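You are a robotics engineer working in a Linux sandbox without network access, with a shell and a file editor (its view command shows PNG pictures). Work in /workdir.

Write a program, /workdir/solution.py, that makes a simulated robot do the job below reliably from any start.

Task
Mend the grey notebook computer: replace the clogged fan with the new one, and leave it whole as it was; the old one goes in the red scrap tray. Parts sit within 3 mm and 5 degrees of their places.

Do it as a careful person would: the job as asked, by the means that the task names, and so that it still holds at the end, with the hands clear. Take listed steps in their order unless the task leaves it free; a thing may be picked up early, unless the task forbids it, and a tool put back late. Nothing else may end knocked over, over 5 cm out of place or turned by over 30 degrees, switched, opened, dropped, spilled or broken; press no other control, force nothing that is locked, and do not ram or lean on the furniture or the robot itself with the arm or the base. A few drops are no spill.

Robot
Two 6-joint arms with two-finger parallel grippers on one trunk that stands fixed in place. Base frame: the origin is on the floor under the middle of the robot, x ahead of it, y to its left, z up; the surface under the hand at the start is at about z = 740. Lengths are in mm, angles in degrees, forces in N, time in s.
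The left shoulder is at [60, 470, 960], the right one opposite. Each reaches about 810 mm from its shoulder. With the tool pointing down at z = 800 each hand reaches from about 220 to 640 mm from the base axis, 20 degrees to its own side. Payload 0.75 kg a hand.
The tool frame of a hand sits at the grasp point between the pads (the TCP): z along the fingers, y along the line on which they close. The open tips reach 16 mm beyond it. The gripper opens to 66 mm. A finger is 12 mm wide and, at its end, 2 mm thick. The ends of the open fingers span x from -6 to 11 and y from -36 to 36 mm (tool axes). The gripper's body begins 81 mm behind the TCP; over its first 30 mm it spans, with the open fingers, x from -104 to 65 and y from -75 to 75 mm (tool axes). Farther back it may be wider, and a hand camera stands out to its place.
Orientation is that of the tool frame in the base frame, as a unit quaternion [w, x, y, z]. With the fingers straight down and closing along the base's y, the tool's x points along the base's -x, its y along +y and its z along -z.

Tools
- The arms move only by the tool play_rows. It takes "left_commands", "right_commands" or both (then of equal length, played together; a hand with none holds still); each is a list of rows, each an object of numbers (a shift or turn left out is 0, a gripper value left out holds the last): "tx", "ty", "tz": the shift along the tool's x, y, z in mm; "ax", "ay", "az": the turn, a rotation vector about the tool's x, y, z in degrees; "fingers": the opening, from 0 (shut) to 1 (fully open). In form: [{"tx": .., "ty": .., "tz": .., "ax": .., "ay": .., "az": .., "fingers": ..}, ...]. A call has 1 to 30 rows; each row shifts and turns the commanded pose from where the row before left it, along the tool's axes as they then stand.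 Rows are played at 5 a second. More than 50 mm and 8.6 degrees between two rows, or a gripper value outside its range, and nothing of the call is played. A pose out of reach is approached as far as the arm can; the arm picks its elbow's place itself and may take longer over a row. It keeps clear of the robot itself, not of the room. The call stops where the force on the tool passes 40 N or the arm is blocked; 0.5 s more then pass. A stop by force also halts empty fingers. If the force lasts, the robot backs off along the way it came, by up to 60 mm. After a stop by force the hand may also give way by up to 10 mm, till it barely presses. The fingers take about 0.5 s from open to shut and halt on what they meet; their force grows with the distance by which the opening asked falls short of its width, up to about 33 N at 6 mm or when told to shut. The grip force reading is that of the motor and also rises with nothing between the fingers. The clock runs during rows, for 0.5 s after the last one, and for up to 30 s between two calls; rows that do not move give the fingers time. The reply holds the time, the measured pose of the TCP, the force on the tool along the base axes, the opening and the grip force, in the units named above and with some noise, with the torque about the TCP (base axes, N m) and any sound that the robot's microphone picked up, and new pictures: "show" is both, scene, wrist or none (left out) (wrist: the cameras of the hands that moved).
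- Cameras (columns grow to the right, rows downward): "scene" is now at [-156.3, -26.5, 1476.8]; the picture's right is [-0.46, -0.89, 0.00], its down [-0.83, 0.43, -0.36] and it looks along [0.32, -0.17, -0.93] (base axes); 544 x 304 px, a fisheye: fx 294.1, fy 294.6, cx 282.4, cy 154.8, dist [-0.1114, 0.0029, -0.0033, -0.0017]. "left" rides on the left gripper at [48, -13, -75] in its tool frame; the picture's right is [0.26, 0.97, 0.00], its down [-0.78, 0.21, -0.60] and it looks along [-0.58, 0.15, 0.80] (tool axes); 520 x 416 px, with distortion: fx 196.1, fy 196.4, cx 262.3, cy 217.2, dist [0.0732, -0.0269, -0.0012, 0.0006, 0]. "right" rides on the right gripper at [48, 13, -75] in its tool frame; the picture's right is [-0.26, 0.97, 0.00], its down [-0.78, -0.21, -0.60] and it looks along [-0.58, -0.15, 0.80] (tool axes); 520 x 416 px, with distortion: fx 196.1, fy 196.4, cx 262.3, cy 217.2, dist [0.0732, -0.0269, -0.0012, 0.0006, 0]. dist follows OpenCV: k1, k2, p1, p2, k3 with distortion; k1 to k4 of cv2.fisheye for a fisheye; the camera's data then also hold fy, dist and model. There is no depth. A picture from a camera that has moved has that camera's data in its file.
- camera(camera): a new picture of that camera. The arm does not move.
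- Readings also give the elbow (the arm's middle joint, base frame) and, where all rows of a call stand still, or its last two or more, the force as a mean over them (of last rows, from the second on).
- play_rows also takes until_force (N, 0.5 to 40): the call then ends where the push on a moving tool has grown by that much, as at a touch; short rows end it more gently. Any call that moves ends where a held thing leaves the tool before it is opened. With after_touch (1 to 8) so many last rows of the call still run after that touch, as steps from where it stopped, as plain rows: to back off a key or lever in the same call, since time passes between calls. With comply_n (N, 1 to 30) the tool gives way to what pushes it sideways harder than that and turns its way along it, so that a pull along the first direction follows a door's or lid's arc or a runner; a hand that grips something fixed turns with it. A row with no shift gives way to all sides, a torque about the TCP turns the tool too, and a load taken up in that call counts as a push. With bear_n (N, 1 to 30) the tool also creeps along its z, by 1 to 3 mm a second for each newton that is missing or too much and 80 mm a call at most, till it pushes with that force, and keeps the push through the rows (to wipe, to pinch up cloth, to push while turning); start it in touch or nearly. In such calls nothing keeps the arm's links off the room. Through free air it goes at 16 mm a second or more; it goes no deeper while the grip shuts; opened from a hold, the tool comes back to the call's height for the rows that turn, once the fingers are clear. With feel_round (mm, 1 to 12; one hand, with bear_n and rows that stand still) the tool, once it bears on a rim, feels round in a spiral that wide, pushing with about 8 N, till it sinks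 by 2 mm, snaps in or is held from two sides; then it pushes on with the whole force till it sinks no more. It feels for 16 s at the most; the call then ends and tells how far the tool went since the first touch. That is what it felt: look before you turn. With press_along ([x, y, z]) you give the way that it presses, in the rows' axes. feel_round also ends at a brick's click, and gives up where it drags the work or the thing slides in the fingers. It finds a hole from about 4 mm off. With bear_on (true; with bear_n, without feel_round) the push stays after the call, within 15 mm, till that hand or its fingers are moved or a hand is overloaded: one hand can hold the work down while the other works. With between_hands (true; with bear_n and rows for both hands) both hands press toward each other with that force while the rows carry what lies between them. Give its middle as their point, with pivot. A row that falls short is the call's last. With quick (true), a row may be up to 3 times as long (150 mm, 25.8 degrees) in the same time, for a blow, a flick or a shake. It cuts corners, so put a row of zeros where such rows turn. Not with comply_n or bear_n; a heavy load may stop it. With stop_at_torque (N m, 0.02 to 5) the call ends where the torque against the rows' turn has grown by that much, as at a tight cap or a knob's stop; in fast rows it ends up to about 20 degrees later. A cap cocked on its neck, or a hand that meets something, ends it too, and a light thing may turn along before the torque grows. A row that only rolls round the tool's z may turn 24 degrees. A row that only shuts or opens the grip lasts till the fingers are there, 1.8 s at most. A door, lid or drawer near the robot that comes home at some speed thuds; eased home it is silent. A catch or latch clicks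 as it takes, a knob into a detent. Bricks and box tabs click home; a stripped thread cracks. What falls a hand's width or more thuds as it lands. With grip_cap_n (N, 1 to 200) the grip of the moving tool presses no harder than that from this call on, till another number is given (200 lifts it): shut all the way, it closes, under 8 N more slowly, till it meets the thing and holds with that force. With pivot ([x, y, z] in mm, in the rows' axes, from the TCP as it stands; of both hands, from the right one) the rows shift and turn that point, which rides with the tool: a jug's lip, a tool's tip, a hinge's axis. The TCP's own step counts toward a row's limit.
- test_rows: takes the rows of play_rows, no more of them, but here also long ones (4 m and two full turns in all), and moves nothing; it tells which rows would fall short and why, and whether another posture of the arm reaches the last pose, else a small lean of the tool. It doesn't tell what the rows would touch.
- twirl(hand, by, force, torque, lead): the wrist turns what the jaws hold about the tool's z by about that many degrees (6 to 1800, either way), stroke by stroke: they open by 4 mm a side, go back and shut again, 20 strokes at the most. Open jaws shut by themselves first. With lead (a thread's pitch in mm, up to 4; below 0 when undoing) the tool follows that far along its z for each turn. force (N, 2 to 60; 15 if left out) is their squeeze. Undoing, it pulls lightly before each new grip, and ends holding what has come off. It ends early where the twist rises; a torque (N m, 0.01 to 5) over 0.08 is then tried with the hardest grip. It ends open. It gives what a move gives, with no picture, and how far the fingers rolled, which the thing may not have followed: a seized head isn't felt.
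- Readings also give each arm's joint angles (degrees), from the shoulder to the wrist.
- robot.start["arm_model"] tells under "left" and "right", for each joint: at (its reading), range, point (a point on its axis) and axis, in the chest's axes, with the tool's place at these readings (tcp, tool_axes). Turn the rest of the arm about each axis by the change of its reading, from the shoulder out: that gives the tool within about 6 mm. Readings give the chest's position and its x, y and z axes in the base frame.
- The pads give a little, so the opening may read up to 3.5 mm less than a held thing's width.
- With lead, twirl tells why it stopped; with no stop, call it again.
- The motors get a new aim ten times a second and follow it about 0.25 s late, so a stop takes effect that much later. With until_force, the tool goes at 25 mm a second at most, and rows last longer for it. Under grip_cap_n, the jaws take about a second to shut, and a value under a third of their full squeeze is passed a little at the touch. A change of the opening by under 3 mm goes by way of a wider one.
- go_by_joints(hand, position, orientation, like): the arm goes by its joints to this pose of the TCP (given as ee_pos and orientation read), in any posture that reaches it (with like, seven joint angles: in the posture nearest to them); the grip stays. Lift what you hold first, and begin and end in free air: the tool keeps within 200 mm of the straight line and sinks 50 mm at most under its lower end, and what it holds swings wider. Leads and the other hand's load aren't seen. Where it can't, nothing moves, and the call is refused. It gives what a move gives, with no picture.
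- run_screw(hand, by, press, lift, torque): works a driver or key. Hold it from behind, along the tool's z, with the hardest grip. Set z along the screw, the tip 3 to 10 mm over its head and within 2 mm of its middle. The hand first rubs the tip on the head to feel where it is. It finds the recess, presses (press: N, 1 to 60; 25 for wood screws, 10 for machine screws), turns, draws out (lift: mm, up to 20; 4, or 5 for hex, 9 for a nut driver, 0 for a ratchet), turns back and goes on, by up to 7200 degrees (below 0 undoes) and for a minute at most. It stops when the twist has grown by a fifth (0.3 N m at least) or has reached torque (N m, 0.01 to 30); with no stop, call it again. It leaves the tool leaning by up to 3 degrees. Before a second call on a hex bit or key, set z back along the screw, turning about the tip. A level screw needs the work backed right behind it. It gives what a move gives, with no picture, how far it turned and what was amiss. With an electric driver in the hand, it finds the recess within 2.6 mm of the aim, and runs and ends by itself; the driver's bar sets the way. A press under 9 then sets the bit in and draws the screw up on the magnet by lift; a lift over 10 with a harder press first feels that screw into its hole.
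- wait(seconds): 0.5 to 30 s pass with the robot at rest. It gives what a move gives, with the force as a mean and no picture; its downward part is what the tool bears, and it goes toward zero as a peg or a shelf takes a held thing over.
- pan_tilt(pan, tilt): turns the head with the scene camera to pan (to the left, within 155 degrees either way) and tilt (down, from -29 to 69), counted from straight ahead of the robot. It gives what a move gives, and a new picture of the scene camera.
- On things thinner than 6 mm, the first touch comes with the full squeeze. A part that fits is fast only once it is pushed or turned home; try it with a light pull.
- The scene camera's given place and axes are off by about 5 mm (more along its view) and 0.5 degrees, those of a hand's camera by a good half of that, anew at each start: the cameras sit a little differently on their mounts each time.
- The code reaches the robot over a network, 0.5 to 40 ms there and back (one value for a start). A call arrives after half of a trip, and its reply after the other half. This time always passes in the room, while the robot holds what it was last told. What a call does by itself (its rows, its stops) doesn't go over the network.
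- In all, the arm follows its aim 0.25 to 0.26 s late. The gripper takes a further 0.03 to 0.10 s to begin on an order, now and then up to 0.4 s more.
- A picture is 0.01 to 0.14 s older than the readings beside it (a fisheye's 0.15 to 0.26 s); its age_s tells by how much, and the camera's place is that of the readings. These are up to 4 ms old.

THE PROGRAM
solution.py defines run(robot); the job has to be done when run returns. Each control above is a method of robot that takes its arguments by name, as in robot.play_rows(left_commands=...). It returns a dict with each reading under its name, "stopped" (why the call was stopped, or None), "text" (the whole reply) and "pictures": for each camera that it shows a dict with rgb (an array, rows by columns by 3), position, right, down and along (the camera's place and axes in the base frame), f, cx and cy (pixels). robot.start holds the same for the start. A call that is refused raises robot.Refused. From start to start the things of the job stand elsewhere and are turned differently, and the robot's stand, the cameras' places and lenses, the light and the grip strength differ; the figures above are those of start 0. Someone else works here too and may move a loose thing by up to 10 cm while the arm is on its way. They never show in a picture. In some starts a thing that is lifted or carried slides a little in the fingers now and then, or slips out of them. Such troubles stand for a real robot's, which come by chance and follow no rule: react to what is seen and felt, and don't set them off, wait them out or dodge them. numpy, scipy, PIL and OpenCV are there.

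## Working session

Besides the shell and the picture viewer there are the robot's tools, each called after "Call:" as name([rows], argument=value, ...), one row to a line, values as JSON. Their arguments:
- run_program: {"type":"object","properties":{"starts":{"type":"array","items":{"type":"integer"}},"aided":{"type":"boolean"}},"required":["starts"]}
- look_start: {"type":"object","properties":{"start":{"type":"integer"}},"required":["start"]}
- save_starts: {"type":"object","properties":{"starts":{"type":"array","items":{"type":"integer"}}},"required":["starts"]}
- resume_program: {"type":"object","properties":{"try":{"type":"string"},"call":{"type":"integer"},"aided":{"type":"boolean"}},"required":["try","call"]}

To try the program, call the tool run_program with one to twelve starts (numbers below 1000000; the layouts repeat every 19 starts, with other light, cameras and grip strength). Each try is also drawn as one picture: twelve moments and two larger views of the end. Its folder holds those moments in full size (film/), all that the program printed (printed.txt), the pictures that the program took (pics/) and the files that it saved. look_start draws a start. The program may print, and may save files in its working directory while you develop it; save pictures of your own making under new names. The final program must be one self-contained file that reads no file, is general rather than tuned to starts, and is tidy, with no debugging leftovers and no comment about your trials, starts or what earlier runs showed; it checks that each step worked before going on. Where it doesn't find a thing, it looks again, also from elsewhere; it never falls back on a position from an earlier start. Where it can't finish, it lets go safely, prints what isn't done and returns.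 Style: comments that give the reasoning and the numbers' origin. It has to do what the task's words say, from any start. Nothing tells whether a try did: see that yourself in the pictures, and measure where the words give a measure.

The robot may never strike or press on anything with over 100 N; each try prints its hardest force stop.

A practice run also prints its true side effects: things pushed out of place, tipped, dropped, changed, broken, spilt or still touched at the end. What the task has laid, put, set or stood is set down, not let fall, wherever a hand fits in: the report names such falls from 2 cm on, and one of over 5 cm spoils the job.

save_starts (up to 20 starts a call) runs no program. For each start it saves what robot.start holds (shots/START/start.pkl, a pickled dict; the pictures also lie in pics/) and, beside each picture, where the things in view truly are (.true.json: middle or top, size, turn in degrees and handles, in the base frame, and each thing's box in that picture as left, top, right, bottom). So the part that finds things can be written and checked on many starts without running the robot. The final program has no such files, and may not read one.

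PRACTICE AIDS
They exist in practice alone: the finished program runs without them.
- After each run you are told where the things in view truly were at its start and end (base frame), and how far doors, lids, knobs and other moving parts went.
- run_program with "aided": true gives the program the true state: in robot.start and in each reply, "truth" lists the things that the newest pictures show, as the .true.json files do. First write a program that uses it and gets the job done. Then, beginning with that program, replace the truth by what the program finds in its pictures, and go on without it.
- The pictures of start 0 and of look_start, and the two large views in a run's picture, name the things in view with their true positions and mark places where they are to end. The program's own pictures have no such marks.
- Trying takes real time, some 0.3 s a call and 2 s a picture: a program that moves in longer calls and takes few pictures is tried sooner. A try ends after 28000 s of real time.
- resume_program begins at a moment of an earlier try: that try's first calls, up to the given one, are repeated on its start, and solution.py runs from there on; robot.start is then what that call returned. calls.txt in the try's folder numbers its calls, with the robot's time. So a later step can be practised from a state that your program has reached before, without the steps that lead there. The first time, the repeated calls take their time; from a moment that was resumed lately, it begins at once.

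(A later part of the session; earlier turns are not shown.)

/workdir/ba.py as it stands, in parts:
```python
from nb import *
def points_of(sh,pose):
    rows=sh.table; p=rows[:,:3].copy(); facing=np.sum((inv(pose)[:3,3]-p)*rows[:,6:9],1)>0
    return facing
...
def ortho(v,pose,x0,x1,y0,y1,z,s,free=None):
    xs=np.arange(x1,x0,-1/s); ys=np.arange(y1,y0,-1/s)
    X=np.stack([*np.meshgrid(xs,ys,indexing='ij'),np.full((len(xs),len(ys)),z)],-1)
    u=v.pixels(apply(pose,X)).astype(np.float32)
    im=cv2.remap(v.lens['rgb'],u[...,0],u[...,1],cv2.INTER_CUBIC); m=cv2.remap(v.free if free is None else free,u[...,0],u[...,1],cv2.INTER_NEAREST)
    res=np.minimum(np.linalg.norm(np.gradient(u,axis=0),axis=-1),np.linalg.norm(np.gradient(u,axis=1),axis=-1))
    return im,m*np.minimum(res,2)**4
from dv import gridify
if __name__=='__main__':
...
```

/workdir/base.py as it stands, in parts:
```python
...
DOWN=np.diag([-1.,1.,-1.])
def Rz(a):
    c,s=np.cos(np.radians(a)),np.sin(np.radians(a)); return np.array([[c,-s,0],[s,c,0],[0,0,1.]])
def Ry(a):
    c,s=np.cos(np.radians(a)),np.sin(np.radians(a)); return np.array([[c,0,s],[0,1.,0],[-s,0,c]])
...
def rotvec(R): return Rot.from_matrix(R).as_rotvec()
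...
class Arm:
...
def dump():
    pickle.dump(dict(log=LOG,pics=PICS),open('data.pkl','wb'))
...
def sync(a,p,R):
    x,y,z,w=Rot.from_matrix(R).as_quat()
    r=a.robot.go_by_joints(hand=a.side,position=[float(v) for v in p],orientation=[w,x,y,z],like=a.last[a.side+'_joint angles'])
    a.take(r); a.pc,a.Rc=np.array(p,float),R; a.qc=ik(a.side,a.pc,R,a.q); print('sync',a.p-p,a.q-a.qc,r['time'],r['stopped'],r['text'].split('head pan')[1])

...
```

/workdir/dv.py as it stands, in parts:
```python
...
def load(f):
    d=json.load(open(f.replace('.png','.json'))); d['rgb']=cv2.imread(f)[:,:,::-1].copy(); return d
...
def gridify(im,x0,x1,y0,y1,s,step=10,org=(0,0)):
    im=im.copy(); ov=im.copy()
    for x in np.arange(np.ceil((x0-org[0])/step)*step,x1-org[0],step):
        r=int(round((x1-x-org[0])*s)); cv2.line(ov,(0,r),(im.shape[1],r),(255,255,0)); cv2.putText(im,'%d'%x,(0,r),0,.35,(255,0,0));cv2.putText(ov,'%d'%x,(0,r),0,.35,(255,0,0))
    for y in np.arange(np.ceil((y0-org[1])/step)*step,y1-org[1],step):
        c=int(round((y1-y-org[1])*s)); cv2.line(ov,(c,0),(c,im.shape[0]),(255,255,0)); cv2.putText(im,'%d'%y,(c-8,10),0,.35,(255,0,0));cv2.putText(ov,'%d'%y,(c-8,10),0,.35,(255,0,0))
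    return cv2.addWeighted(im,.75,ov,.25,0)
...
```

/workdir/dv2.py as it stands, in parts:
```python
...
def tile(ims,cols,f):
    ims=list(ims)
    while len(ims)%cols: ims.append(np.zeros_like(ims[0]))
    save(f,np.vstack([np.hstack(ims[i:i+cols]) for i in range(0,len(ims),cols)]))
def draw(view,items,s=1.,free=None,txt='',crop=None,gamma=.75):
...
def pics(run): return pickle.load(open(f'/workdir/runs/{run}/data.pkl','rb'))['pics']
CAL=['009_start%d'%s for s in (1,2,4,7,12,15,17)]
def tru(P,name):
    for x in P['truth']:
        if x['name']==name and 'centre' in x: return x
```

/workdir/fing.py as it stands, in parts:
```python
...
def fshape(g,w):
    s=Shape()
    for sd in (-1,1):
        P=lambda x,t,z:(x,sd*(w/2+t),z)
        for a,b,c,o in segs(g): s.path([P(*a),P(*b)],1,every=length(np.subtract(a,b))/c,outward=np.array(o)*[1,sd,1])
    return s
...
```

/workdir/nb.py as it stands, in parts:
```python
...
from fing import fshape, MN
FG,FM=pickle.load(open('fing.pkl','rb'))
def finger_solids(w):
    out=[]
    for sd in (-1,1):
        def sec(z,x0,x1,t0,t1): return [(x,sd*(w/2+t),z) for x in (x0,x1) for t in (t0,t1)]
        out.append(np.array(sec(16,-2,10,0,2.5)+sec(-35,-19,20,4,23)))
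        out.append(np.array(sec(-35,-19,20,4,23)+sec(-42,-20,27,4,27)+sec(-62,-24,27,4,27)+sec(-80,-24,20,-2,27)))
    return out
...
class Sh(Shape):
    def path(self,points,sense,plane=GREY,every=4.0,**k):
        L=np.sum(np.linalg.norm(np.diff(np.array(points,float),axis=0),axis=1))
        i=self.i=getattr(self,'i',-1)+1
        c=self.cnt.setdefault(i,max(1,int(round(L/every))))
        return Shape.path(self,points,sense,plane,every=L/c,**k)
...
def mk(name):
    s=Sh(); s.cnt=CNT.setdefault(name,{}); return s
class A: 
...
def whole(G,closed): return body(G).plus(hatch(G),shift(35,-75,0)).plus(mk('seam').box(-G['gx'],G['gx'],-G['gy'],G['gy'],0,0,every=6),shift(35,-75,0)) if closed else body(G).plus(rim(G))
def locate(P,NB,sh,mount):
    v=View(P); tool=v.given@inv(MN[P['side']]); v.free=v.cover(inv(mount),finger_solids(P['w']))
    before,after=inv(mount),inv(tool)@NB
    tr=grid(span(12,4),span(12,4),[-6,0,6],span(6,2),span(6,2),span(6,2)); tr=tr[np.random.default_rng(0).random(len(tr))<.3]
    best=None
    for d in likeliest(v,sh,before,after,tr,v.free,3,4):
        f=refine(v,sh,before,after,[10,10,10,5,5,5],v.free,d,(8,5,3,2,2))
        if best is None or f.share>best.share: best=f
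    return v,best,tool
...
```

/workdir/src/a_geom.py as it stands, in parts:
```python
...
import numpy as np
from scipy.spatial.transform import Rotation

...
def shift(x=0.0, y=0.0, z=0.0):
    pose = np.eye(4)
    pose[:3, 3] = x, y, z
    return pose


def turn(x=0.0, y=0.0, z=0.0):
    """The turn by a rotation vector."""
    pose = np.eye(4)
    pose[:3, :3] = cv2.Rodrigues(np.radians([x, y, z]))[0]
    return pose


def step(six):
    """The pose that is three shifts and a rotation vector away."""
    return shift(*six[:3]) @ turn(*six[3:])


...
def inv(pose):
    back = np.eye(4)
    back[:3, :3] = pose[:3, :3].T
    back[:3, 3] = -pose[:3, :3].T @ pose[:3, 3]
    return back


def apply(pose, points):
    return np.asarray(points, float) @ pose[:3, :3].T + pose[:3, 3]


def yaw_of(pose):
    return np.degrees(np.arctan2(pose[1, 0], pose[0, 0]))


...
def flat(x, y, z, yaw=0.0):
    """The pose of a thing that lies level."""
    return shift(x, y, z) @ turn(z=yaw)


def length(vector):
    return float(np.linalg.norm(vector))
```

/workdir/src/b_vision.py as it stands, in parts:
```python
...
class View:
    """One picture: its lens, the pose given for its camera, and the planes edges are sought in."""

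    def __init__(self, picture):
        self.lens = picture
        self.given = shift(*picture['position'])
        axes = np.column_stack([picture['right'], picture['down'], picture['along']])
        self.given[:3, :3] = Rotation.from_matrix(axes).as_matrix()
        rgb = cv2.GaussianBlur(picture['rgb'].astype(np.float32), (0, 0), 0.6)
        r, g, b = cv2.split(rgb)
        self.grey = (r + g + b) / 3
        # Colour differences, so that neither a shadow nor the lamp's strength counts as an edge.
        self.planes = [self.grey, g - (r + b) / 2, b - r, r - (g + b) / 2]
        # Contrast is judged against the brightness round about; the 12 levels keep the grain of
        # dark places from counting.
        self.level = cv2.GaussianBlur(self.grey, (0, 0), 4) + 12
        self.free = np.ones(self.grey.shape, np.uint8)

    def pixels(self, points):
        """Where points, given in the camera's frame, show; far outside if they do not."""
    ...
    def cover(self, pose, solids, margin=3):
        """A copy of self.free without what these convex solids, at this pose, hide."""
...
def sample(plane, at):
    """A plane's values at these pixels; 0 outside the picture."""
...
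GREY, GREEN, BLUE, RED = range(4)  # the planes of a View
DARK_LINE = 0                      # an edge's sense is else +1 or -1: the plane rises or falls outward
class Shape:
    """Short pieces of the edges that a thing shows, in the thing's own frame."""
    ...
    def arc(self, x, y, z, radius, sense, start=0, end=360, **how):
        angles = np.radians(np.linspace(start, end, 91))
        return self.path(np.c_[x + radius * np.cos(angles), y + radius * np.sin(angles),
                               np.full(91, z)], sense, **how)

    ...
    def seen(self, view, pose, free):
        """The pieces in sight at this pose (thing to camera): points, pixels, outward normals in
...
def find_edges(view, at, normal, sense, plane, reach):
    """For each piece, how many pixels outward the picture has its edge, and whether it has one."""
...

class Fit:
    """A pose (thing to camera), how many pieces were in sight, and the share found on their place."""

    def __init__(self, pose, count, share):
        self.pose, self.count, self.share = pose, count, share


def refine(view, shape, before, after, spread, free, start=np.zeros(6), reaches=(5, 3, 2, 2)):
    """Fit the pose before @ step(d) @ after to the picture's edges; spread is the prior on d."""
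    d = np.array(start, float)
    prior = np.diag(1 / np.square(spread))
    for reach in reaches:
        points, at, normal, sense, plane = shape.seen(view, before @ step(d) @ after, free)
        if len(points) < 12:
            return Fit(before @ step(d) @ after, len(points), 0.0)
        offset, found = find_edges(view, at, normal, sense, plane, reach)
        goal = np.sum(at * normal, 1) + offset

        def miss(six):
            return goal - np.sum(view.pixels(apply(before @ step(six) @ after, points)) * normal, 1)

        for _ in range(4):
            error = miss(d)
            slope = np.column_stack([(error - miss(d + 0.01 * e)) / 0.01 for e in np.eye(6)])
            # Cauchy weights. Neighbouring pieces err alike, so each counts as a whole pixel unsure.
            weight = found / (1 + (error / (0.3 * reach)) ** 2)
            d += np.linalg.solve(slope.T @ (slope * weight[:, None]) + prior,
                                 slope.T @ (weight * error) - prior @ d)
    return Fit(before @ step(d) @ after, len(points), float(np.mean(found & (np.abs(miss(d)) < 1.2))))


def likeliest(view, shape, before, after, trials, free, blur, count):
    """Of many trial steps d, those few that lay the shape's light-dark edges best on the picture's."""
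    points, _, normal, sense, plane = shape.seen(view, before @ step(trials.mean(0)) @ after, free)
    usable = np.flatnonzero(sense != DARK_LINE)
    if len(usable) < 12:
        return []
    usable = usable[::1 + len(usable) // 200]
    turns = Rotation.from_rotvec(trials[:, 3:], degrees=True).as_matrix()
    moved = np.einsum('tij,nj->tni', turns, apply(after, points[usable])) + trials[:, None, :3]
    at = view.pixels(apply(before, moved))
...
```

```bash
cd /workdir; head -c 3000 runs/010_start6/printed.txt; python - <<'E'
s=open('/workdir/base.py').read()+'''
def run(robot):
    L=Arm(robot,'left'); R=Arm(robot,'right')
    sync(L,[330,400,1000],DOWN); sync(R,[330,-300,1000],DOWN)
    def test(a,p,O):
        rows=[]; pc,Rc=a.pc,a.Rc
        for p1 in ([400,p[1]-0,p[2]],p):
            p1=np.array(p1,float); t=Rc.T@(p1-pc); v=np.degrees(rotvec(Rc.T@O)); pc,Rc=p1,O
            rows.append(dict(zip(('tx','ty','tz','ax','ay','az'),map(float,np.r_[t,v]))))
        r=robot.test_rows(**{a.side+'_commands':rows})['text']
        if 'every row' in r: return p[0]
        import re
        return 'row2' if 0 else (round(p[0]+float(re.findall(r'short by ([0-9.]+) mm',r)[-1])), 'body' in r, 'row 1' in r)
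    for y in (-150,):
      for z in (757,800,850,900,950):
        for lean in (0,-15,15):
          print(y,z,lean,[test(R,[120,y,z],Ry(lean)@Rz(yaw)@DOWN) for yaw in (-90,-45,0,45,90,135,179)])
    for y in (-400,-300,-60):
        print(y,757,[test(R,[120,y,757],Rz(yaw)@DOWN) for yaw in (-90,-45,0,45,90,135,179)])
'''
open('/workdir/solution.py','w').write(s)
E
```

```text
sync [ 0.9 -0.9 -6.6] [ 0.16  1.6  -0.24 -0.04  0.3   0.28] 2.1 None , tilt: [1.0, 68.8]
sync [ 1.5  1.5 -6.6] [ 0.24  1.74 -0.38 -0.03  0.3   0.25] 3.3 None , tilt: [1.0, 68.8]
{'stopped': None, 'text': 'every row is in reach', 'every row is in reach': '', 'truth': [{'name': 'new fan', 'centre': [257.0, -189.0, 745.0], 'size': [78.0, 54.0, 11.0], 'yaw': 36.0, 'tilt': 0, 'foot_top_z': [740.0, 751.0]}, {'name': 'service hatch', 'centre': [375.0, 0.0, 782.0], 'size': [134.0, 106.0, 13.0], 'yaw': -90.0, 'tilt': 0, 'foot_top_z': [775.0, 788.0]}, {'name': 'red scrap tray', 'top': [410.0, -350.0, 744.0], 'size': [132.0, 112.0], 'yaw': -90.0}, {'name': 'red scrap tray', 'centre': [410.0, -350.0, 754.0], 'size': [140.0, 120.0, 28.0], 'yaw': -90.0, 'tilt': 0, 'foot_top_z': [740.0, 768.0]}, {'name': 'grey notebook computer', 'centre': [340.0, 75.0, 764.0], 'size': [350.0, 244.0, 48.0], 'yaw': -90.0, 'tilt': 0, 'foot_top_z': [740.0, 788.0]}], 'pictures': {}}
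{'stopped': None, 'text': "right hand would fall short: row 1 (row 1: the arm would meet the robot's body; short by 87.0 mm and 0.0 degrees; no clear posture reaches the last pose from here)", 'right hand would fall short': "row 1 (row 1: the arm would meet the robot's body; short by 87.0 mm and 0.0 degrees; no clear posture reaches the last pose from here)", 'truth': [{'name': 'new fan', 'centre': [257.0, -189.0, 745.0], 'size': [78.0, 54.0, 11.0], 'yaw': 36.0, 'tilt': 0, 'foot_top_z': [740.0, 751.0]}, {'name': 'service hatch', 'centre': [375.0, 0.0, 782.0], 'size': [134.0, 106.0, 13.0], 'yaw': -90.0, 'tilt': 0, 'foot_top_z': [775.0, 788.0]}, {'name': 'red scrap tray', 'top': [410.0, -350.0, 744.0], 'size': [132.0, 112.0], 'yaw': -90.0}, {'name': 'red scrap tray', 'centre': [410.0, -350.0, 754.0], 'size': [140.0, 120.0, 28.0], 'yaw': -90.0, 'tilt': 0, 'foot_top_z': [740.0, 768.0]}, {'name': 'grey notebook computer', 'centre': [340.0, 75.0, 764.0], 'size': [350.0, 244.0, 48.0], 'yaw': -90.0, 'tilt': 0, 'foot_top_z': [740.0, 788.0]}], 'pictures': {}}
{'stopped': None, 'text': 'right hand would fall short: row 1 (row 1: joint 2 at its end (1 is at the shoulder); short by 131.0 mm and 0.0 degrees; no clear posture reaches the last pose from here)', 'right hand would fall short': 'row 1 (row 1: joint 2 at its end (1 is at the shoulder); short by 131.0 mm and 0.0 degrees; no clear posture reaches the last pose from here)', 'truth': [{'name': 'new fan', 'centre': [257.0, -189.0, 745.0], 'size': [78.0, 54.0, 11.0], 'yaw': 36.0, 'tilt': 0, 'foot_top_z': [740.0, 751.0]}, {'name': 'service hatch', 'centre': [375.0, 0.0, 782.0], 'size': [134.0, 106.0, 13.0], 'yaw': -90.0, 'tilt': 0, 'foot_top_z': [775.0, 788.0]}, {'name': 'red scrap tray', 'top': [410.0, -350.0, 744.0], 'size': [132.0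, 112.0], 'yaw': -90.0}, {'name': 'red scrap tray', 'centre': [410.0, -350.0, 754.0], 'size': [140.0, 120.0, 28.0], 'yaw': -90.0, 'tilt': 0, 'foot_top_z': [740.0, 768.0]}, {'name': 'grey notebook computer', 'centre': [340.0, 75.0, 764
```

Call:
run_program(starts=[6], aided=true)

```text
start 6: the program ran to its end; ended at 4 s after 128 calls; force stops 0; side effects: none; picture: runs/011_start6/film.png
truly, at the start (base frame, mm): new fan middle [257.0, -189.0, 745.0], turned 36.0 degrees; service hatch middle [375.0, 0.0, 782.0], turned -90.0 degrees; red scrap tray top [410.0, -350.0, 744.0], turned -90.0 degrees; grey notebook computer middle [340.0, 75.0, 764.0], turned -90.0 degrees; leaflet middle [613.0, 46.0, 873.0], turned -80.0 degrees; red scrap tray middle [410.0, -350.0, 754.0], turned -90.0 degrees
truly, at the end (base frame, mm): new fan middle [257.0, -189.0, 745.0], turned 36.0 degrees; service hatch middle [375.0, 0.0, 782.0], turned -90.0 degrees; red scrap tray top [410.0, -350.0, 744.0], turned -90.0 degrees; red scrap tray middle [410.0, -350.0, 754.0], turned -90.0 degrees; grey notebook computer middle [340.0, 75.0, 764.0], turned -90.0 degrees
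sync [ 0.9 -0.9 -6.6] [ 0.16  1.6  -0.24 -0.04  0.3   0.28] 2.1 None , tilt: [1.0, 68.8]
sync [ 0.8  1.2 -9. ] [ 0.19  1.74 -0.13 -0.14  0.11  0.11] 3.2 None , tilt: [1.0, 68.8]
-150 757 0 [(254, True, False), (243, True, False), (240, True, False), (243, True, False), (254, True, False), (244, True, False), (206, True, False)]
-150 757 -15 [(277, True, False), (264, True, False), (263, True, False), (266, True, False), (276, True, False), (289, True, False), (314, True, False)]
-150 757 15 [(225, True, False), (225, True, False), (193, True, False), (225, True, False), (225, True, False), (224, True, False), (193, True, False)]
-150 800 0 [(235, True, False), (232, True, False), (197, True, False), (232, True, False), (235, True, False), (233, True, False), (200, True, False)]
-150 800 -15 [(248, True, False), (251, True, False), (215, True, False), (251, True, False), (249, True, False), (250, True, False), (212, True, False)]
-150 800 15 [(222, True, False), (219, True, False), (193, True, False), (219, True, False), (222, True, False), (219, True, False), (190, True, False)]
-150 850 0 [(213, True, False), (210, True, False), (189, True, False), (210, True, False), (213, True, False), (206, True, False), (181, True, False)]
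-150 850 -15 [(212, False, False), (210, True, False), (184, True, False), (210, True, False), (214, True, False), (206, True, False), (178, True, False)]
-150 850 15 [(150, True, False), (167, True, False), (190, True, False), (167, True, False), (150, True, False), (162, True, False), (184, True, False)]
-150 900 0 [120, 120, 120, 120, 120, 120, 120]
-150 900 -15 [(190, False, False), 120, 120, 120, 120, 120, 120]
-150 900 15 [120, 120, 120, 120, 120, 120, 120]
-150 950 0 [120, 120, 120, 120, 120, 120, 120]
-150 950 -15 [(168, False, False), 120, 120, 120, 120, 120, 120]
-150 950 15 [120, 120, 120, 120, 120, 120, 120]
-400 757 [(254, True, False), (243, True, False), (240, True, False), (243, True, False), (254, True, False), (244, True, False), (275, True, False)]
-300 757 [(254, True, False), (243, True, False), (240, True, False), (243, True, False), (254, True, False), (244, True, False), (206, True, False)]
-60 757 [(254, True, False), (243, True, False), (240, True, False), (243, True, False), (254, True, False), (244, True, False), (206, True, False)]
```

```bash
cd /workdir; cat > t1.py <<'E'
from ba import *
G=pickle.load(open('G_nb.pkl','rb'))[0]
P=pics('008_start0'); out=[]
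for i,z in ((15,-14),(15,-23),(0,-4),(28,-25),(30,-25),(28,-14)):
    v,f,tool=locate(P[i],shift(340,175,778),whole(G,False),MN['left']); print(i,f.share,f.count)
    im,w=ortho(v,f.pose,-22,92,-147,-3,z,4.5)
    out.append(gridify((255*(im/255.)**.75).astype(np.uint8),-22,92,-147,-3,4.5,10,(43,-75)))
tile(out,2,'pics/o.png')
E
python t1.py
```

```text
15 0.9405940594059405 101
15 0.9405940594059405 101
0 0.9455445544554455 202
28 0.9811320754716981 159
30 0.9002624671916011 381
28 0.9811320754716981 159
```

View /workdir/pics/o.png

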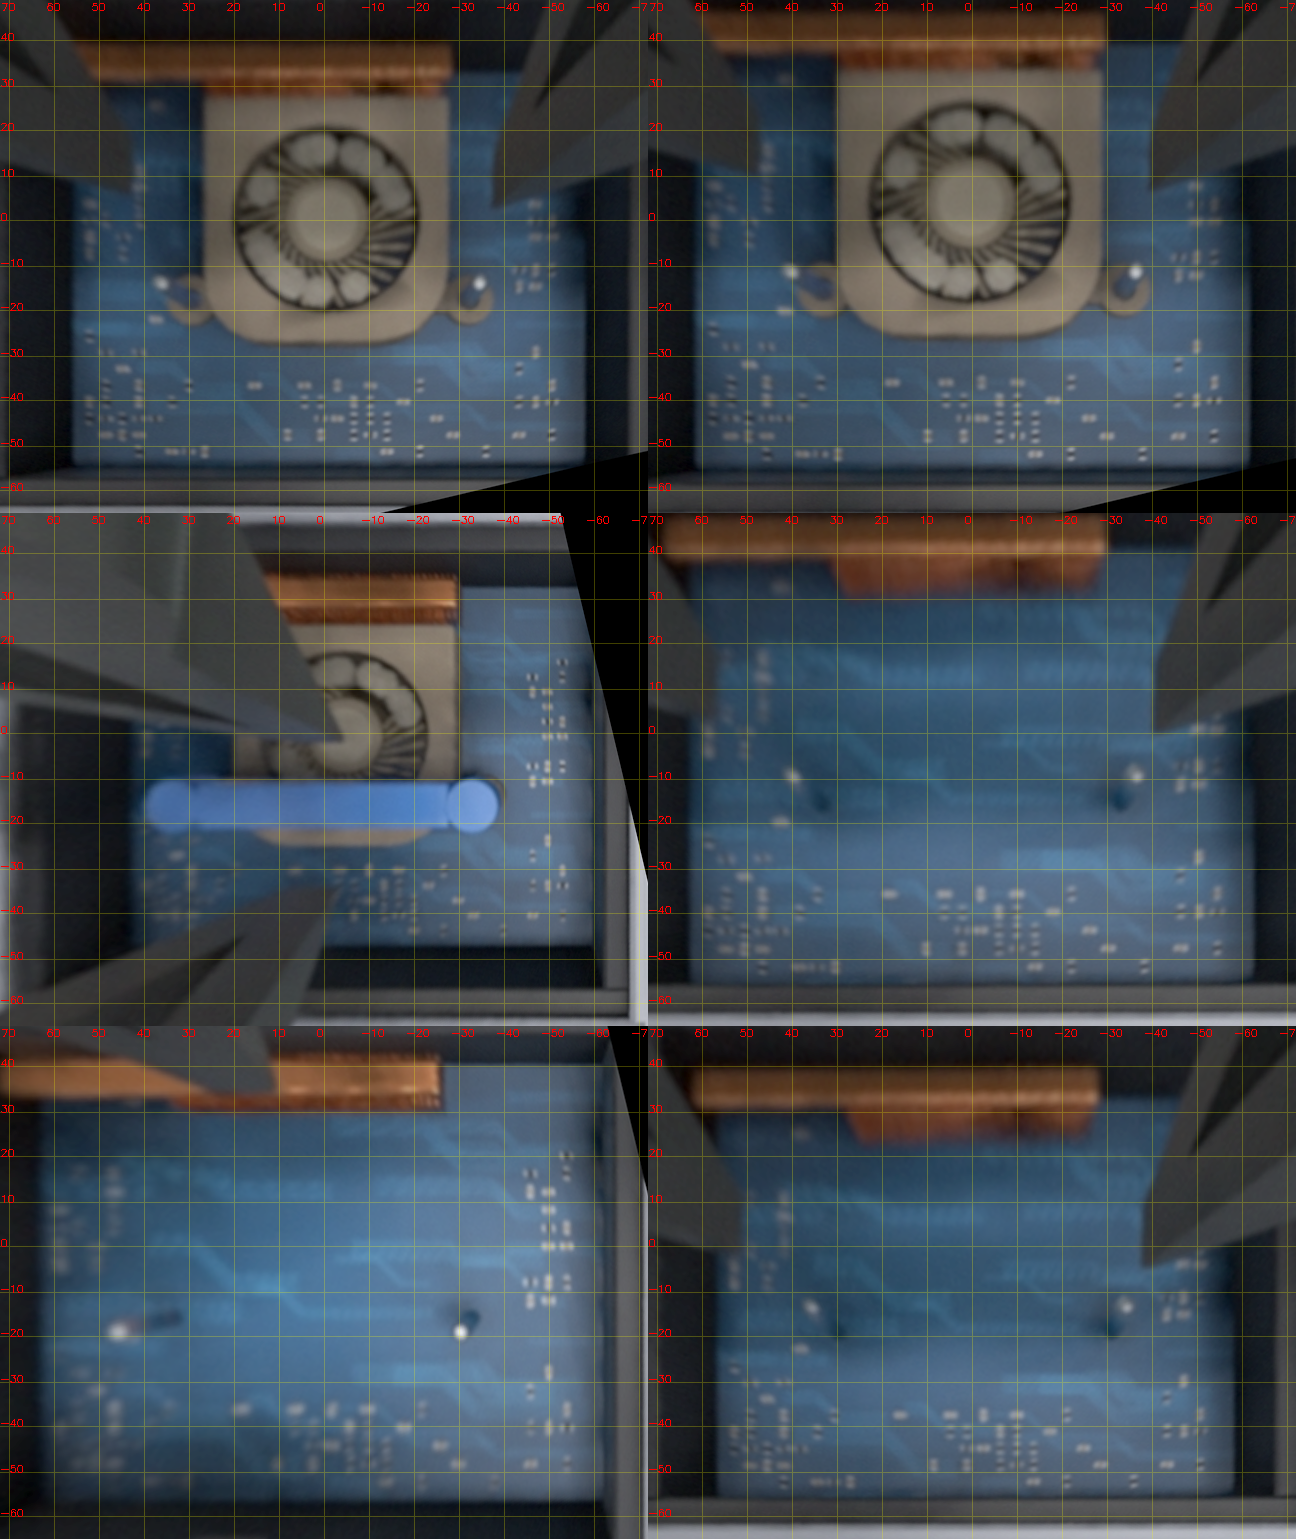

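```bash
cd /workdir; python - <<'E'
s=open('src/b_vision.py').read()
i=s.index('class Fit:')
s=s[:i]+'''class Fit:
    """Fitted parameters, how many pieces were in sight, and the share of them found on their place."""

    def __init__(self, values, count, share):
        self.values, self.count, self.share = values, count, share
        self.merit = count * share ** 3


def refine(view, shape, pose_of, spread, free, start=np.zeros(6), reaches=(5, 3, 2, 2)):
    """Fit pose_of(d), the thing in the camera's frame, to the edges; spread is the prior on d."""
    d = np.array(start, float)
    prior = np.diag(1 / np.square(spread))
    for reach in reaches:
        points, at, normal, sense, plane = shape.seen(view, pose_of(d), free)
        if len(points) < 12:
            return Fit(d, len(points), 0.0)
        offset, found = find_edges(view, at, normal, sense, plane, reach)
        goal = np.sum(at * normal, 1) + offset

        def miss(six):
            return goal - np.sum(view.pixels(apply(pose_of(six), points)) * normal, 1)

        error = miss(d)
        slope = np.column_stack([(error - miss(d + 0.01 * e)) / 0.01 for e in np.eye(6)])
        for _ in range(4):
            # Cauchy weights. Neighbouring pieces err alike, so each counts as a whole pixel unsure.
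            weight = found / (1 + (error / (0.3 * reach)) ** 2)
            d += np.linalg.solve(slope.T @ (slope * weight[:, None]) + prior,
                                 slope.T @ (weight * error) - prior @ d)
            error = miss(d)
    return Fit(d, len(points), float(np.mean(found & (np.abs(error) < 1.2))))


def likeliest(view, shape, pose_of, trials, free, count):
    """Of many trial values, those few that lay the shape's light-dark edges best on the picture's."""
    points, _, normal, sense, plane = shape.seen(view, pose_of(np.zeros(6)), free)
    usable = np.flatnonzero(sense != DARK_LINE)
    usable = usable[::1 + len(usable) // 200]
    at = view.pixels(np.array([apply(pose_of(d), points[usable]) for d in trials]))
    score = np.zeros(len(trials))
    for k in np.unique(plane[usable]):
        these = plane[usable] == k
        smooth = cv2.GaussianBlur(view.planes[int(k)], (0, 0), 3)
        outward = normal[usable][these] * sense[usable][these, None]
        rise = sum(sample(np.gradient(smooth, axis=1 - axis) * free / view.level, at[:, these])
                   * outward[:, axis] for axis in (0, 1))
        score += np.tanh(rise / 0.02).sum(1)  # one strong edge must not outvote many fair ones
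    return trials[np.argsort(-score)[:count]]


def scan(view, shape, free, middle, radius, count):
    """The likeliest poses, at any yaw, of a thing that lies level within radius of middle.

    The picture is redrawn as a plan of the plane at the thing's mean height, and the directions
    of its edges are matched with the shape's.
    """
    rows = shape.table[shape.table[:, 9] != DARK_LINE]
    half = np.linalg.norm(rows[:, :2], axis=1).max()
    cell = max(2.0, half / 50)
    size = int(half / cell) + 2
    axis = span(cell * (size + radius // cell), cell)
    height = np.mean(rows[:, 2] - np.nan_to_num(rows[:, 11]) / 4)
    at = view.pixels(apply(inv(view.pose), grid(axis, axis, [height]) + middle))
    at = at.reshape(len(axis), len(axis), 2)
    shown = cv2.erode(sample(free, at), np.ones((3, 3), np.uint8))
    directions = {}
    for k in np.unique(rows[:, 10]):
        plan = cv2.GaussianBlur(sample(view.planes[int(k)], at), (0, 0), 1.0)
        rise = np.array(np.gradient(plan)) / (sample(view.level, at) + 1)
        directions[k] = (rise * shown / np.sqrt(np.sum(rise ** 2, 0) + 0.03 ** 2)).astype(np.float32)
    yaws = np.arange(0, 360, np.degrees(2 * cell / half))  # steps that move the rim by two cells
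    scores = np.zeros((len(yaws),) + shown.shape, np.float32)
    for score, yaw in zip(scores, yaws):
        cells = np.round(apply(turn(z=yaw), rows[:, :3])[:, :2] / cell).astype(int) + size
        outward = apply(turn(z=yaw), rows[:, 6:9]) * rows[:, 9:10]
        for k, maps in directions.items():
            for side in (0, 1):
                kernel = np.zeros((2 * size + 1,) * 2, np.float32)
                np.add.at(kernel, tuple(cells.T), outward[:, side] * (rows[:, 10] == k))
                score += cv2.filter2D(maps[side], -1, kernel, borderType=cv2.BORDER_CONSTANT)
    scores = scores[:, size:-size, size:-size]
    peak = (scores == maximum_filter(scores, 7, mode=('wrap', 'nearest', 'nearest'))) & (scores > 0)
    best = np.argwhere(peak)[np.argsort(-scores[peak])[:count]]
    return [shift(*middle) @ flat(axis[i + size], axis[j + size], 0, yaws[k]) for k, i, j in best]


def grid(*axes):
    return np.stack(np.meshgrid(*axes, indexing='ij'), -1).reshape(-1, len(axes)).astype(float)


def span(half, every):
    return np.arange(-half, half + every / 2, every)
'''
s=s.replace("""        self.given = shift(*picture['position'])
        axes = np.column_stack([picture['right'], picture['down'], picture['along']])
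        self.given[:3, :3] = Rotation.from_matrix(axes).as_matrix()
""","""        self.pose = shift(*picture['position'])
        axes = np.column_stack([picture['right'], picture['down'], picture['along']])
        self.pose[:3, :3] = Rotation.from_matrix(axes).as_matrix()
""").replace("the pose given for its camera","the pose of its camera")
import shutil,os
os.makedirs('old',exist_ok=True); shutil.copy('src/b_vision.py','old/b_vision.py')
open('src/b_vision.py','w').write(s)
a=open('src/a_geom.py').read()
a=a.replace("from scipy.spatial.transform import Rotation","from scipy.ndimage import maximum_filter\nfrom scipy.spatial.transform import Rotation")
open('src/a_geom.py','w').write(a)
E
cat > src/c_kin.py <<'E'


# ------------------------------------------------------------------ the arms' build
# The lengths are those between the axes in robot.start['arm_model']. sign is +1 for the left arm.

SHOULDER = np.array([60.0, 470.0, 960.0])
CRANK, UPPER_ARM, FOREARM, HAND = 60.0, 300.0, 300.0, 199.75
DOWN = turn(y=180)  # fingers straight down, closing along y, the camera on the robot's side


def tool_pose(sign, q):
    return (shift(*SHOULDER * [1, sign, 1]) @ turn(z=-sign * q[0]) @ turn(y=q[1])
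            @ shift(CRANK, 0, UPPER_ARM) @ turn(y=q[2]) @ shift(z=FOREARM)
            @ turn(z=-sign * q[3]) @ turn(y=q[4]) @ shift(z=HAND) @ turn(z=-sign * q[5]))


def wrist_of(sign, pose):
    """From the shoulder to the wrist, with the tool at this pose."""
    return apply(pose, [0, 0, -HAND]) - SHOULDER * [1, sign, 1]


def joints_for(sign, pose):
    """The inverse of tool_pose, with the elbow up; a pose too far off gives the stretched arm."""
    wrist = wrist_of(sign, pose)
    upper = np.hypot(CRANK, UPPER_ARM)
    bend = np.arccos(np.clip((wrist @ wrist - upper ** 2 - FOREARM ** 2) / (2 * upper * FOREARM), -1, 1))
    lean = (np.arctan2(length(wrist[:2]), wrist[2])
            - np.arctan2(FOREARM * np.sin(bend), upper + FOREARM * np.cos(bend)))
    pan, lean, bend, crank = np.degrees([np.arctan2(wrist[1], wrist[0]), lean, bend,
                                         np.arctan2(CRANK, UPPER_ARM)])
    rest = inv(turn(z=pan) @ turn(y=lean + bend)) @ pose
    twist, pitch, roll = Rotation.from_matrix(rest[:3, :3]).as_euler('ZYZ', degrees=True)
    return np.array([-sign * pan, lean - crank, bend + crank, -sign * twist, pitch, -sign * roll])
E
cat > shp.py <<'E'
exec(open('dv2.py').read())
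MN={'left':step([48.36,-12.89,-74.49,-31.15,-23.98,72.43]),'right':step([48.31,12.68,-75.53,-25.69,-33.37,100.79])}
FG,FM=pickle.load(open('fing.pkl','rb'))
src=open('nb.py').read()
exec(src[src.index('def finger_solids'):src.index('def locate')])
GN=pickle.load(open('G_nb.pkl','rb'))[0]
src=open('ba.py').read()
exec(src[src.index('def points_of'):src.index('from dv import')])
from dv import gridify
F0=dict(hw=27,x0=-27,x1=27,rc=15,top=11,ex=-16,ey=33,er=6,eh=3,ez=2,rx=0,rr=20.3,hr=7,hz=10,hx=0,rz=11)
def fan(G,new):
    g=A(G); s=mk('fan%d'%new); se,pl=(1,GREY) if new else (-1,RED); k=dict(plane=pl,drop=g.top,every=3)
    s.path([(g.x1,-g.hw,g.top),(g.x1,g.hw,g.top)],se,ends=.8,**k)
    s.path([(g.x1,g.hw,g.top),(-8,g.hw,g.top)],se,ends=.8,**k).path([(-8,-g.hw,g.top),(g.x1,-g.hw,g.top)],se,ends=.8,**k)
    s.arc(g.x0+g.rc,g.hw-g.rc,g.top,g.rc,se,125,180,**k).arc(g.x0+g.rc,-g.hw+g.rc,g.top,g.rc,se,180,235,**k)
    s.path([(g.x0,g.hw-g.rc,g.top),(g.x0,-g.hw+g.rc,g.top)],se,**k)
    for sd in (-1,1):
        s.arc(g.ex,sd*g.ey,g.ez,g.er,se,sd*90-110,sd*90+110,plane=pl,drop=g.ez,every=2)
    s.arc(g.rx,0,g.rz,g.rr,1,every=5)
    if new: s.arc(g.hx,0,g.hz,g.hr,-1,every=2)
    return s
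C0=dict(bw=5,bz=10,er=6,ez=10,ey=33,b0=0,e0=0)
def clamp(G):
    g=A(G); s=mk('clamp')
    s.path([(g.bw,-26,g.bz),(g.bw,26,g.bz)],-1,BLUE,every=3,drop=g.bz-g.b0).path([(-g.bw,26,g.bz),(-g.bw,-26,g.bz)],-1,BLUE,every=3,drop=g.bz-g.b0)
    for sd in (-1,1): s.arc(0,sd*g.ey,g.ez,g.er,-1,sd*90-105,sd*90+105,plane=BLUE,every=1.5,drop=g.ez-g.e0)
    return s
def qof(P): return joints_for(1 if P['side']=='left' else -1, View(P).pose@inv(MN[P['side']]))
def nbfit(P,NB,sh,mount,dq=np.zeros(6),coarse=True):
    v=View(P); sg=1 if P['side']=='left' else -1; q=qof(P); v.free=v.cover(inv(mount),finger_solids(P['w']))
    pose_of=lambda d: inv(tool_pose(sg,q+dq+d)@mount)@NB
    st=[np.zeros(6)]
    if coarse:
        tr=np.random.default_rng(0).normal(size=(3000,6))*[1.2,.5,.5,2,1.5,2]
        st=likeliest(v,sh,pose_of,tr,v.free,5)
    f=max((refine(v,sh,pose_of,[2]*6,v.free,d,(8,5,3,2,2)) for d in st),key=lambda f:f.merit)
    v.pose=tool_pose(sg,q+dq+f.values)@mount
    return v,f,dq+f.values
def find(v,sh,middle,radius,n=6,spread=(5,5,2,2,2,10),free=None):
    free=v.free if free is None else free
    out=[]
    for p in scan(v,sh,free,np.array(middle,float),radius,n):
        f=refine(v,sh,lambda d:inv(v.pose)@p@step(d),spread,free); f.pose=p@step(f.values); out.append(f)
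    return sorted(out,key=lambda f:-f.merit)
E
cat > t2.py <<'E'
from shp import *
obs=[]; ims=[]
for r in CAL:
    Ps=[p for p in pics(r) if p['tag']=='fan']; c=tru(pics(r)[0],'grey notebook computer')['centre']; NB=shift(c[0],c[1],778); m=step(FM[r,'right'])@MN['right']
    t=time.time(); v,f,dq=nbfit(Ps[3],NB,whole(GN,True),m); print(r,round(f.share,2),f.count,dq,round(time.time()-t,1))
    tf=tru(pics(r)[0],'new fan')
    for P in Ps[:3]:
        v=View(P); v.pose=tool_pose(-1,qof(P)+dq)@m; v.free=v.cover(inv(m),finger_solids(P['w'])); t=time.time()
        fs=find(v,fan(F0,1),[tf['centre'][0]+20,tf['centre'][1]-30,740],100); f=fs[0]
        print('   ',[(round(f.share,2),f.count) for f in fs],f.pose[:3,3]-tf['centre'],round((yaw_of(f.pose)-90-tf['yaw']+180)%360-180,1),round(time.time()-t,2))
        pose=inv(v.pose)@f.pose; obs.append(dict(v=v,pose=pose,kind='n',spread=[10,10,3,2,2,10])); P.pop('truth')
        ims.append(draw(v,[(fan(F0,1),pose)],3,crop=(v.pixels(pose[:3,3]),150)))
tile(ims[:15],5,'pics/o.png'); pickle.dump([(o['v'].lens,o['v'].free,o['pose']) for o in obs],open('obs_fan.pkl','wb'))
E
python t2.py
```

```text
009_start1 0.97 482 [-1.14 -0.37  0.55  2.7   0.03 -4.07] 0.9
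    [(0.98, 132), (0.8, 132), (0.7, 132), (0.69, 132), (0.55, 132), (0.29, 132)] [-1.56  0.12 -5.05] 0.5 0.43
    [(0.98, 132), (0.73, 132), (0.71, 132), (0.58, 132), (0.54, 132), (0.27, 132)] [-1.53  0.37 -6.09] 0.5 0.41
    [(0.87, 119), (0.68, 117), (0.55, 116), (0.54, 120), (0.5, 119), (0.3, 132)] [-0.63 -0.35 -5.31] 0.6 0.39
009_start2 0.81 670 [ 1.08  0.38 -0.22 -2.38 -0.53 -1.61] 0.9
    [(0.93, 132), (0.74, 132), (0.73, 132), (0.73, 132), (0.58, 132), (0.57, 132)] [ 0.05 -0.16 -4.91] 0.1 0.5
    [(0.9, 132), (0.68, 132), (0.59, 132), (0.56, 132), (0.55, 132), (0.52, 132)] [-0.18 -0.35 -5.16] 0.3 0.45
    [(0.85, 109), (0.63, 116), (0.6, 116), (0.57, 115), (0.51, 110), (0.42, 113)] [-0.24  0.13 -5.79] 0.1 0.43
009_start4 0.93 593 [-0.58  0.33 -0.81  0.82  1.76  0.43] 0.9
    [(0.98, 129), (0.8, 128), (0.79, 122), (0.67, 128), (0.6, 131), (0.58, 125)] [-0.05  0.89 -5.28] -0.3 0.39
    [(0.9, 132), (0.7, 132), (0.64, 132), (0.57, 132), (0.39, 132), (0.11, 132)] [ 0.71  0.35 -5.2 ] -0.3 0.4
    [(0.91, 118), (0.68, 111), (0.65, 118), (0.53, 116), (0.54, 114), (0.38, 129)] [ 1.7   0.87 -5.07] -0.6 0.39
009_start7 0.94 600 [ 0.08 -0.52  0.52  1.8  -1.58  0.  ] 1.0
    [(0.97, 132), (0.78, 132), (0.77, 132), (0.71, 132), (0.7, 132), (0.55, 132)] [-0.84  1.61 -4.39] -0.1 0.39
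    [(0.98, 132), (0.75, 132), (0.52, 132), (0.49, 132), (0.37, 132), (0.15, 132)] [ 0.21  0.94 -4.75] -0.4 0.39
    [(0.85, 126), (0.6, 122), (0.57, 120), (0.55, 123), (0.5, 125), (0.27, 132)] [ 0.85  0.78 -4.18] -0.4 0.48
009_start12 0.96 337 [ 0.02  0.18 -0.01  0.48 -0.29  1.69] 0.9
    [(0.95, 132), (0.74, 132), (0.73, 132), (0.67, 132), (0.31, 132), (0.3, 132)] [-1.03  0.41 -6.48] 0.1 0.39
    [(0.94, 132), (0.77, 132), (0.73, 132), (0.57, 132), (0.57, 132), (0.25, 122)] [-1.16 -0.22 -5.78] -0.1 0.38
    [(0.89, 118), (0.65, 117), (0.63, 118), (0.61, 109), (0.5, 109), (0.25, 130)] [-0.97  0.49 -5.88] -0.1 0.39
009_start15 0.94 254 [-0.12 -1.92  1.07  1.44  0.27  5.  ] 0.8
    [(0.97, 132), (0.72, 132), (0.69, 132), (0.6, 132), (0.58, 132), (0.31, 127)] [-2.15 -2.31 -3.45] -0.1 0.41
    [(0.91, 132), (0.61, 132), (0.58, 132), (0.57, 132), (0.52, 132), (0.45, 132)] [ 0.57  0.24 -2.97] -0.3 0.46
    [(0.9, 105), (0.53, 117), (0.46, 115), (0.46, 108), (0.4, 114), (0.35, 111)] [ 0.29  5.39 -2.41] -0.2 0.38
009_start17 0.89 397 [-0.66  0.12 -0.49  1.18  1.35 -3.1 ] 0.8
    [(0.98, 132), (0.73, 132), (0.64, 132), (0.62, 128), (0.57, 132), (0.52, 132)] [-0.81  0.12 -5.19] 0.2 0.43
    [(0.91, 132), (0.71, 132), (0.64, 132), (0.48, 132), (0.46, 132), (0.21, 132)] [-0.26  0.34 -6.31] 0.2 0.39
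    [(0.85, 116), (0.6, 110), (0.59, 111), (0.52, 115), (0.5, 113), (0.49, 115)] [ 0.79  0.74 -5.19] 0.8 0.44
```

View /workdir/pics/o.png

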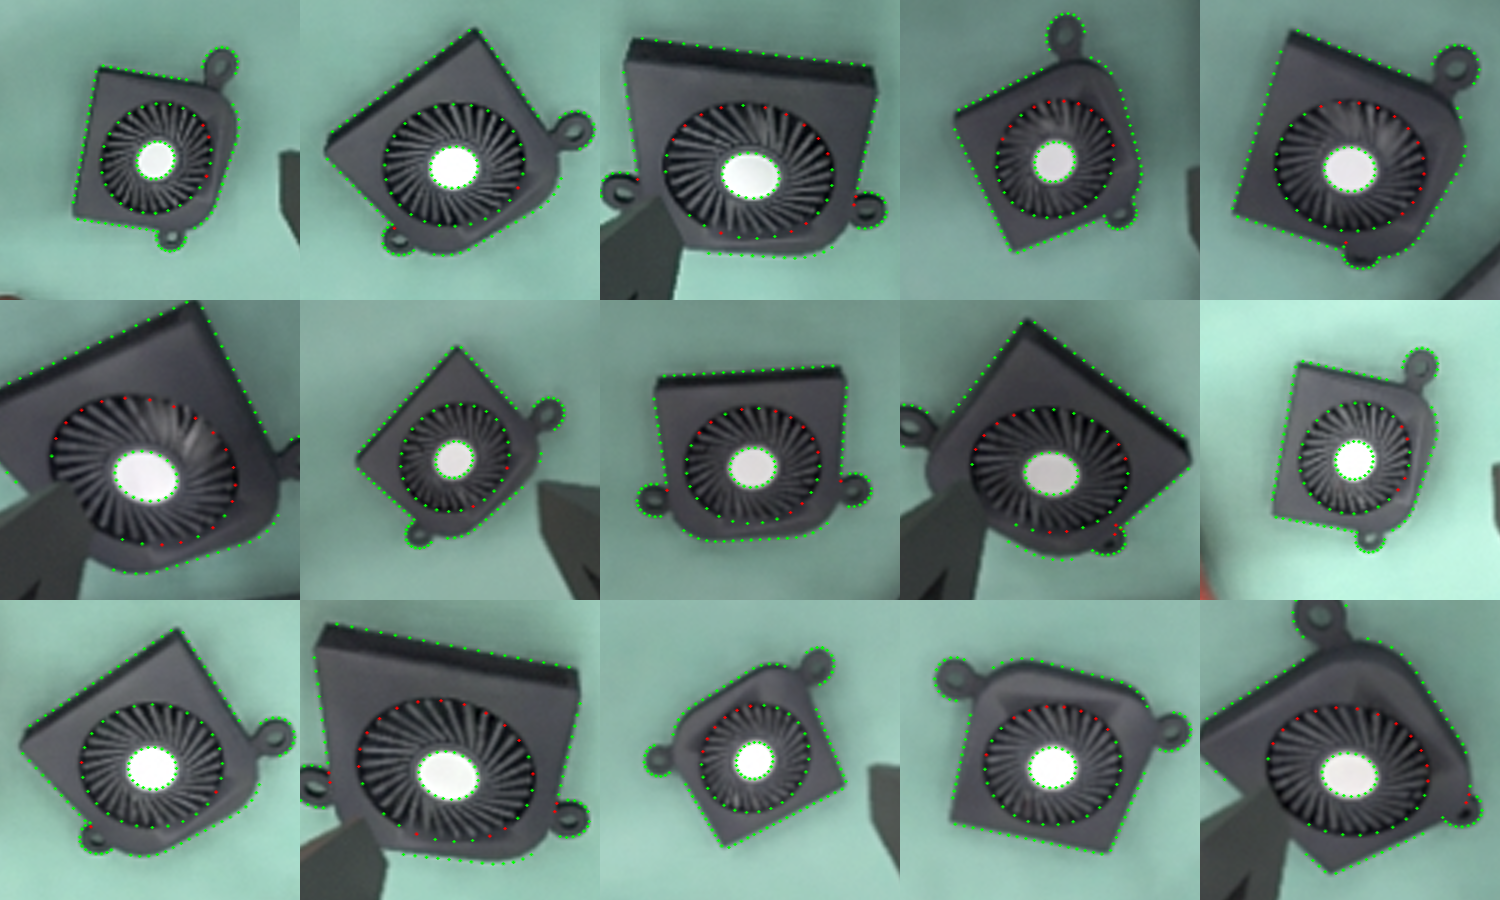

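```bash
cd /workdir; cat > t3.py <<'E'
from shp import *
obs=[]
for lens,free,pose in pickle.load(open('obs_fan.pkl','rb')):
    v=View(lens); v.free=free; obs.append(dict(v=v,pose=pose,kind='n',spread=[10,10,3,2,2,10]))
Fn=ba(obs,F0,[k for k in F0 if k not in('hw','x1','top','eh')],dict(n=lambda G:fan(G,1)),(3,2,2,2))
P=pics('008_start0'); ims=[]
# mount of start 0
from fing import fshape
v=View(P[28]); sh=fshape(FG,P[28]['w']); f=refine(v,sh,lambda d:inv(step(d)@MN['left']),[3,3,3,.3,.3,.3],v.free,reaches=(12,8,5,3,2)); print(f.values,f.share); m=step(f.values)@MN['left']
dq=np.zeros(6); NB=shift(340,175,778); oo=[]; oc=[]
for i in (14,15,16,17,21,22,23,24,25,0,1,2,6,7,8,11,12,13,30,31):
    v,f,d=nbfit(P[i],NB,whole(GN,False),m,dq,coarse=i==14)
    if f.share>.6: dq=d
    else: v,f0,d=nbfit(P[i],NB,Shape(),m,dq,False)
    for nm,sh,h,lst in (('clogged fan',fan(F0,0),5.5,oo),('fan clamp',clamp(C0),5,oc)):
        if (nm=='fan clamp')!=(i<14 or i>=30) : continue
        t=tru(P[i],nm); p=flat(*(np.array(t['centre'])-[0,0,h]),t['yaw']+90)
        g=refine(v,sh,lambda d:inv(v.pose)@p@step(d),[3,3,3,2,2,3],v.free,reaches=(8,5,3,2,2))
        print(i,round(f.share,2),f.count,dq,nm,round(g.share,2),g.count,g.values)
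        pose=inv(v.pose)@p@step(g.values); lst.append(dict(v=v,pose=pose,kind='n',spread=[10,10,3,2,2,10]))
        ims.append(draw(v,[(sh,pose)],1.7,crop=(v.pixels(pose[:3,3]),150),txt=str(i)))
tile(ims,5,'pics/o.png')
ba(oo,F0,[k for k in F0 if k not in('hw','x1','top','eh','hr','hz','hx')],dict(n=lambda G:fan(G,0)),(3,2,2,2))
ba(oc,C0,[k for k in C0 if k not in('ey','ez')],dict(n=clamp),(3,2,2,2))
E
python t3.py
```

```text
3 0.925 0.41
2 0.984 0.184
2 0.984 0.182
2 0.984 0.181
{'hw': 27.0, 'x0': -26.88, 'x1': 27.0, 'rc': 15.4, 'top': 11.0, 'ex': -16.07, 'ey': 33.23, 'er': 5.61, 'eh': 3.0, 'ez': 2.85, 'rx': -0.09, 'rr': 21.33, 'hr': 7.28, 'hz': 10.51, 'hx': 0.02, 'rz': 10.85}
[ 1.4  -0.91  0.81  0.01  0.01 -0.08] 0.6290322580645161
14 1.0 211 [-0.31  0.24 -0.21  0.47  0.32 -2.29] clogged fan 0.77 110 [ 0.71  0.81  2.07  0.66 -1.84  0.33]
15 0.95 105 [-0.32  0.46 -0.68  0.58  0.81 -2.47] clogged fan 0.7 110 [ 0.63  0.59  1.46  0.72 -0.93  0.29]
16 0.94 62 [-0.37  0.48 -0.73  0.83  0.92 -2.53] clogged fan 0.62 104 [ 0.66  0.77  1.88  0.33 -2.26  0.52]
17 0.96 57 [-0.33  0.46 -0.68  0.75  0.87 -2.52] clogged fan 0.66 87 [ 0.35  0.36  2.09  0.54 -4.53  0.46]
21 0.94 67 [-0.32  0.46 -0.65  0.66  0.83 -2.49] clogged fan 0.8 87 [ 0.11  0.41  3.01  0.63 -4.51 -0.14]
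22 0.99 87 [-0.31  0.55 -0.81  0.55  0.97 -2.39] clogged fan 0.81 89 [-0.07  0.61  0.68 -0.11  1.6  -0.01]
23 0.92 201 [-0.33  0.4  -0.51  0.52  0.6  -2.34] clogged fan 0.78 89 [0.13 0.46 0.47 1.98 2.66 0.32]
24 0.82 182 [-0.09  0.27 -0.24 -0.02  0.38 -2.  ] clogged fan 0.78 90 [ 0.08 -0.27 -0.2   2.2   1.04  0.52]
25 0.92 294 [-0.2   0.02  0.18  0.25 -0.1  -2.23] clogged fan 0.85 110 [ 0.24  0.13  0.2   0.85 -0.33  0.13]
0 0.94 211 [-0.18 -0.04  0.35  0.1  -0.22 -2.03] fan clamp 0.98 64 [-0.53  1.09 -1.04  1.23  2.09 -0.15]
1 0.93 182 [-0.16 -0.16  0.53  0.08 -0.41 -2.03] fan clamp 0.98 64 [-0.8   0.95 -0.5   1.1   3.01  0.03]
2 0.97 70 [-0.16 -0.25  0.69  0.17 -0.6  -1.86] fan clamp 1.0 26 [-0.63  0.97 -2.07  0.52  0.72  0.13]
6 0.95 81 [-0.18 -0.11  0.48  0.17 -0.43 -1.94] fan clamp 0.84 25 [-0.78  1.58 -2.76  0.86  1.03  0.15]
7 0.96 99 [-0.16 -0.06  0.38  0.1  -0.23 -1.9 ] fan clamp 0.88 25 [-1.2   1.37 -2.57  0.44  1.18  0.29]
8 1.0 190 [-0.37  0.05  0.05  0.4   0.16 -2.36] fan clamp 1.0 25 [-0.43  1.36 -3.35  0.72  1.33 -0.48]
11 0.89 83 [-0.14  0.1   0.16  0.17 -0.17 -1.86] fan clamp 0.79 24 [-0.73  1.28 -2.99  0.55  1.9  -0.41]
12 0.93 108 [ 0.02  0.04  0.22 -0.24 -0.21 -1.52] fan clamp 0.97 64 [-1.09  1.79 -2.58  1.28  3.91 -0.03]
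13 0.96 150 [-0.17  0.08  0.05  0.16  0.06 -1.99] fan clamp 0.98 64 [-0.62  0.99 -1.99  0.67  2.85  0.24]
30 0.9 382 [-0.15 -0.03  0.31  0.08 -0.17 -1.99] fan clamp 0.7 20 [-1.67 -0.13  0.1  -0.78 -0.34 -0.24]
31 0.99 283 [-0.12  0.18  0.1   0.73 -0.02 -2.63] fan clamp 0.0 10 [-0.86 -0.06  0.19 -0.11  0.21  0.9 ]
3 0.755 0.532
2 0.803 0.382
2 0.813 0.363
2 0.829 0.339
{'hw': 27.0, 'x0': -26.86, 'x1': 27.0, 'rc': 15.73, 'top': 11.0, 'ex': -15.78, 'ey': 33.29, 'er': 5.86, 'eh': 3.0, 'ez': 1.85, 'rx': 0.21, 'rr': 20.98, 'hr': 7.0, 'hz': 10.0, 'hx': 0.0, 'rz': 10.03}
3 0.92 0.42
2 0.971 0.306
2 0.963 0.296
2 0.95 0.293
{'bw': 4.82, 'bz': 10.31, 'er': 5.93, 'ez': 10.0, 'ey': 33.0, 'b0': 1.37, 'e0': 1.67}
```

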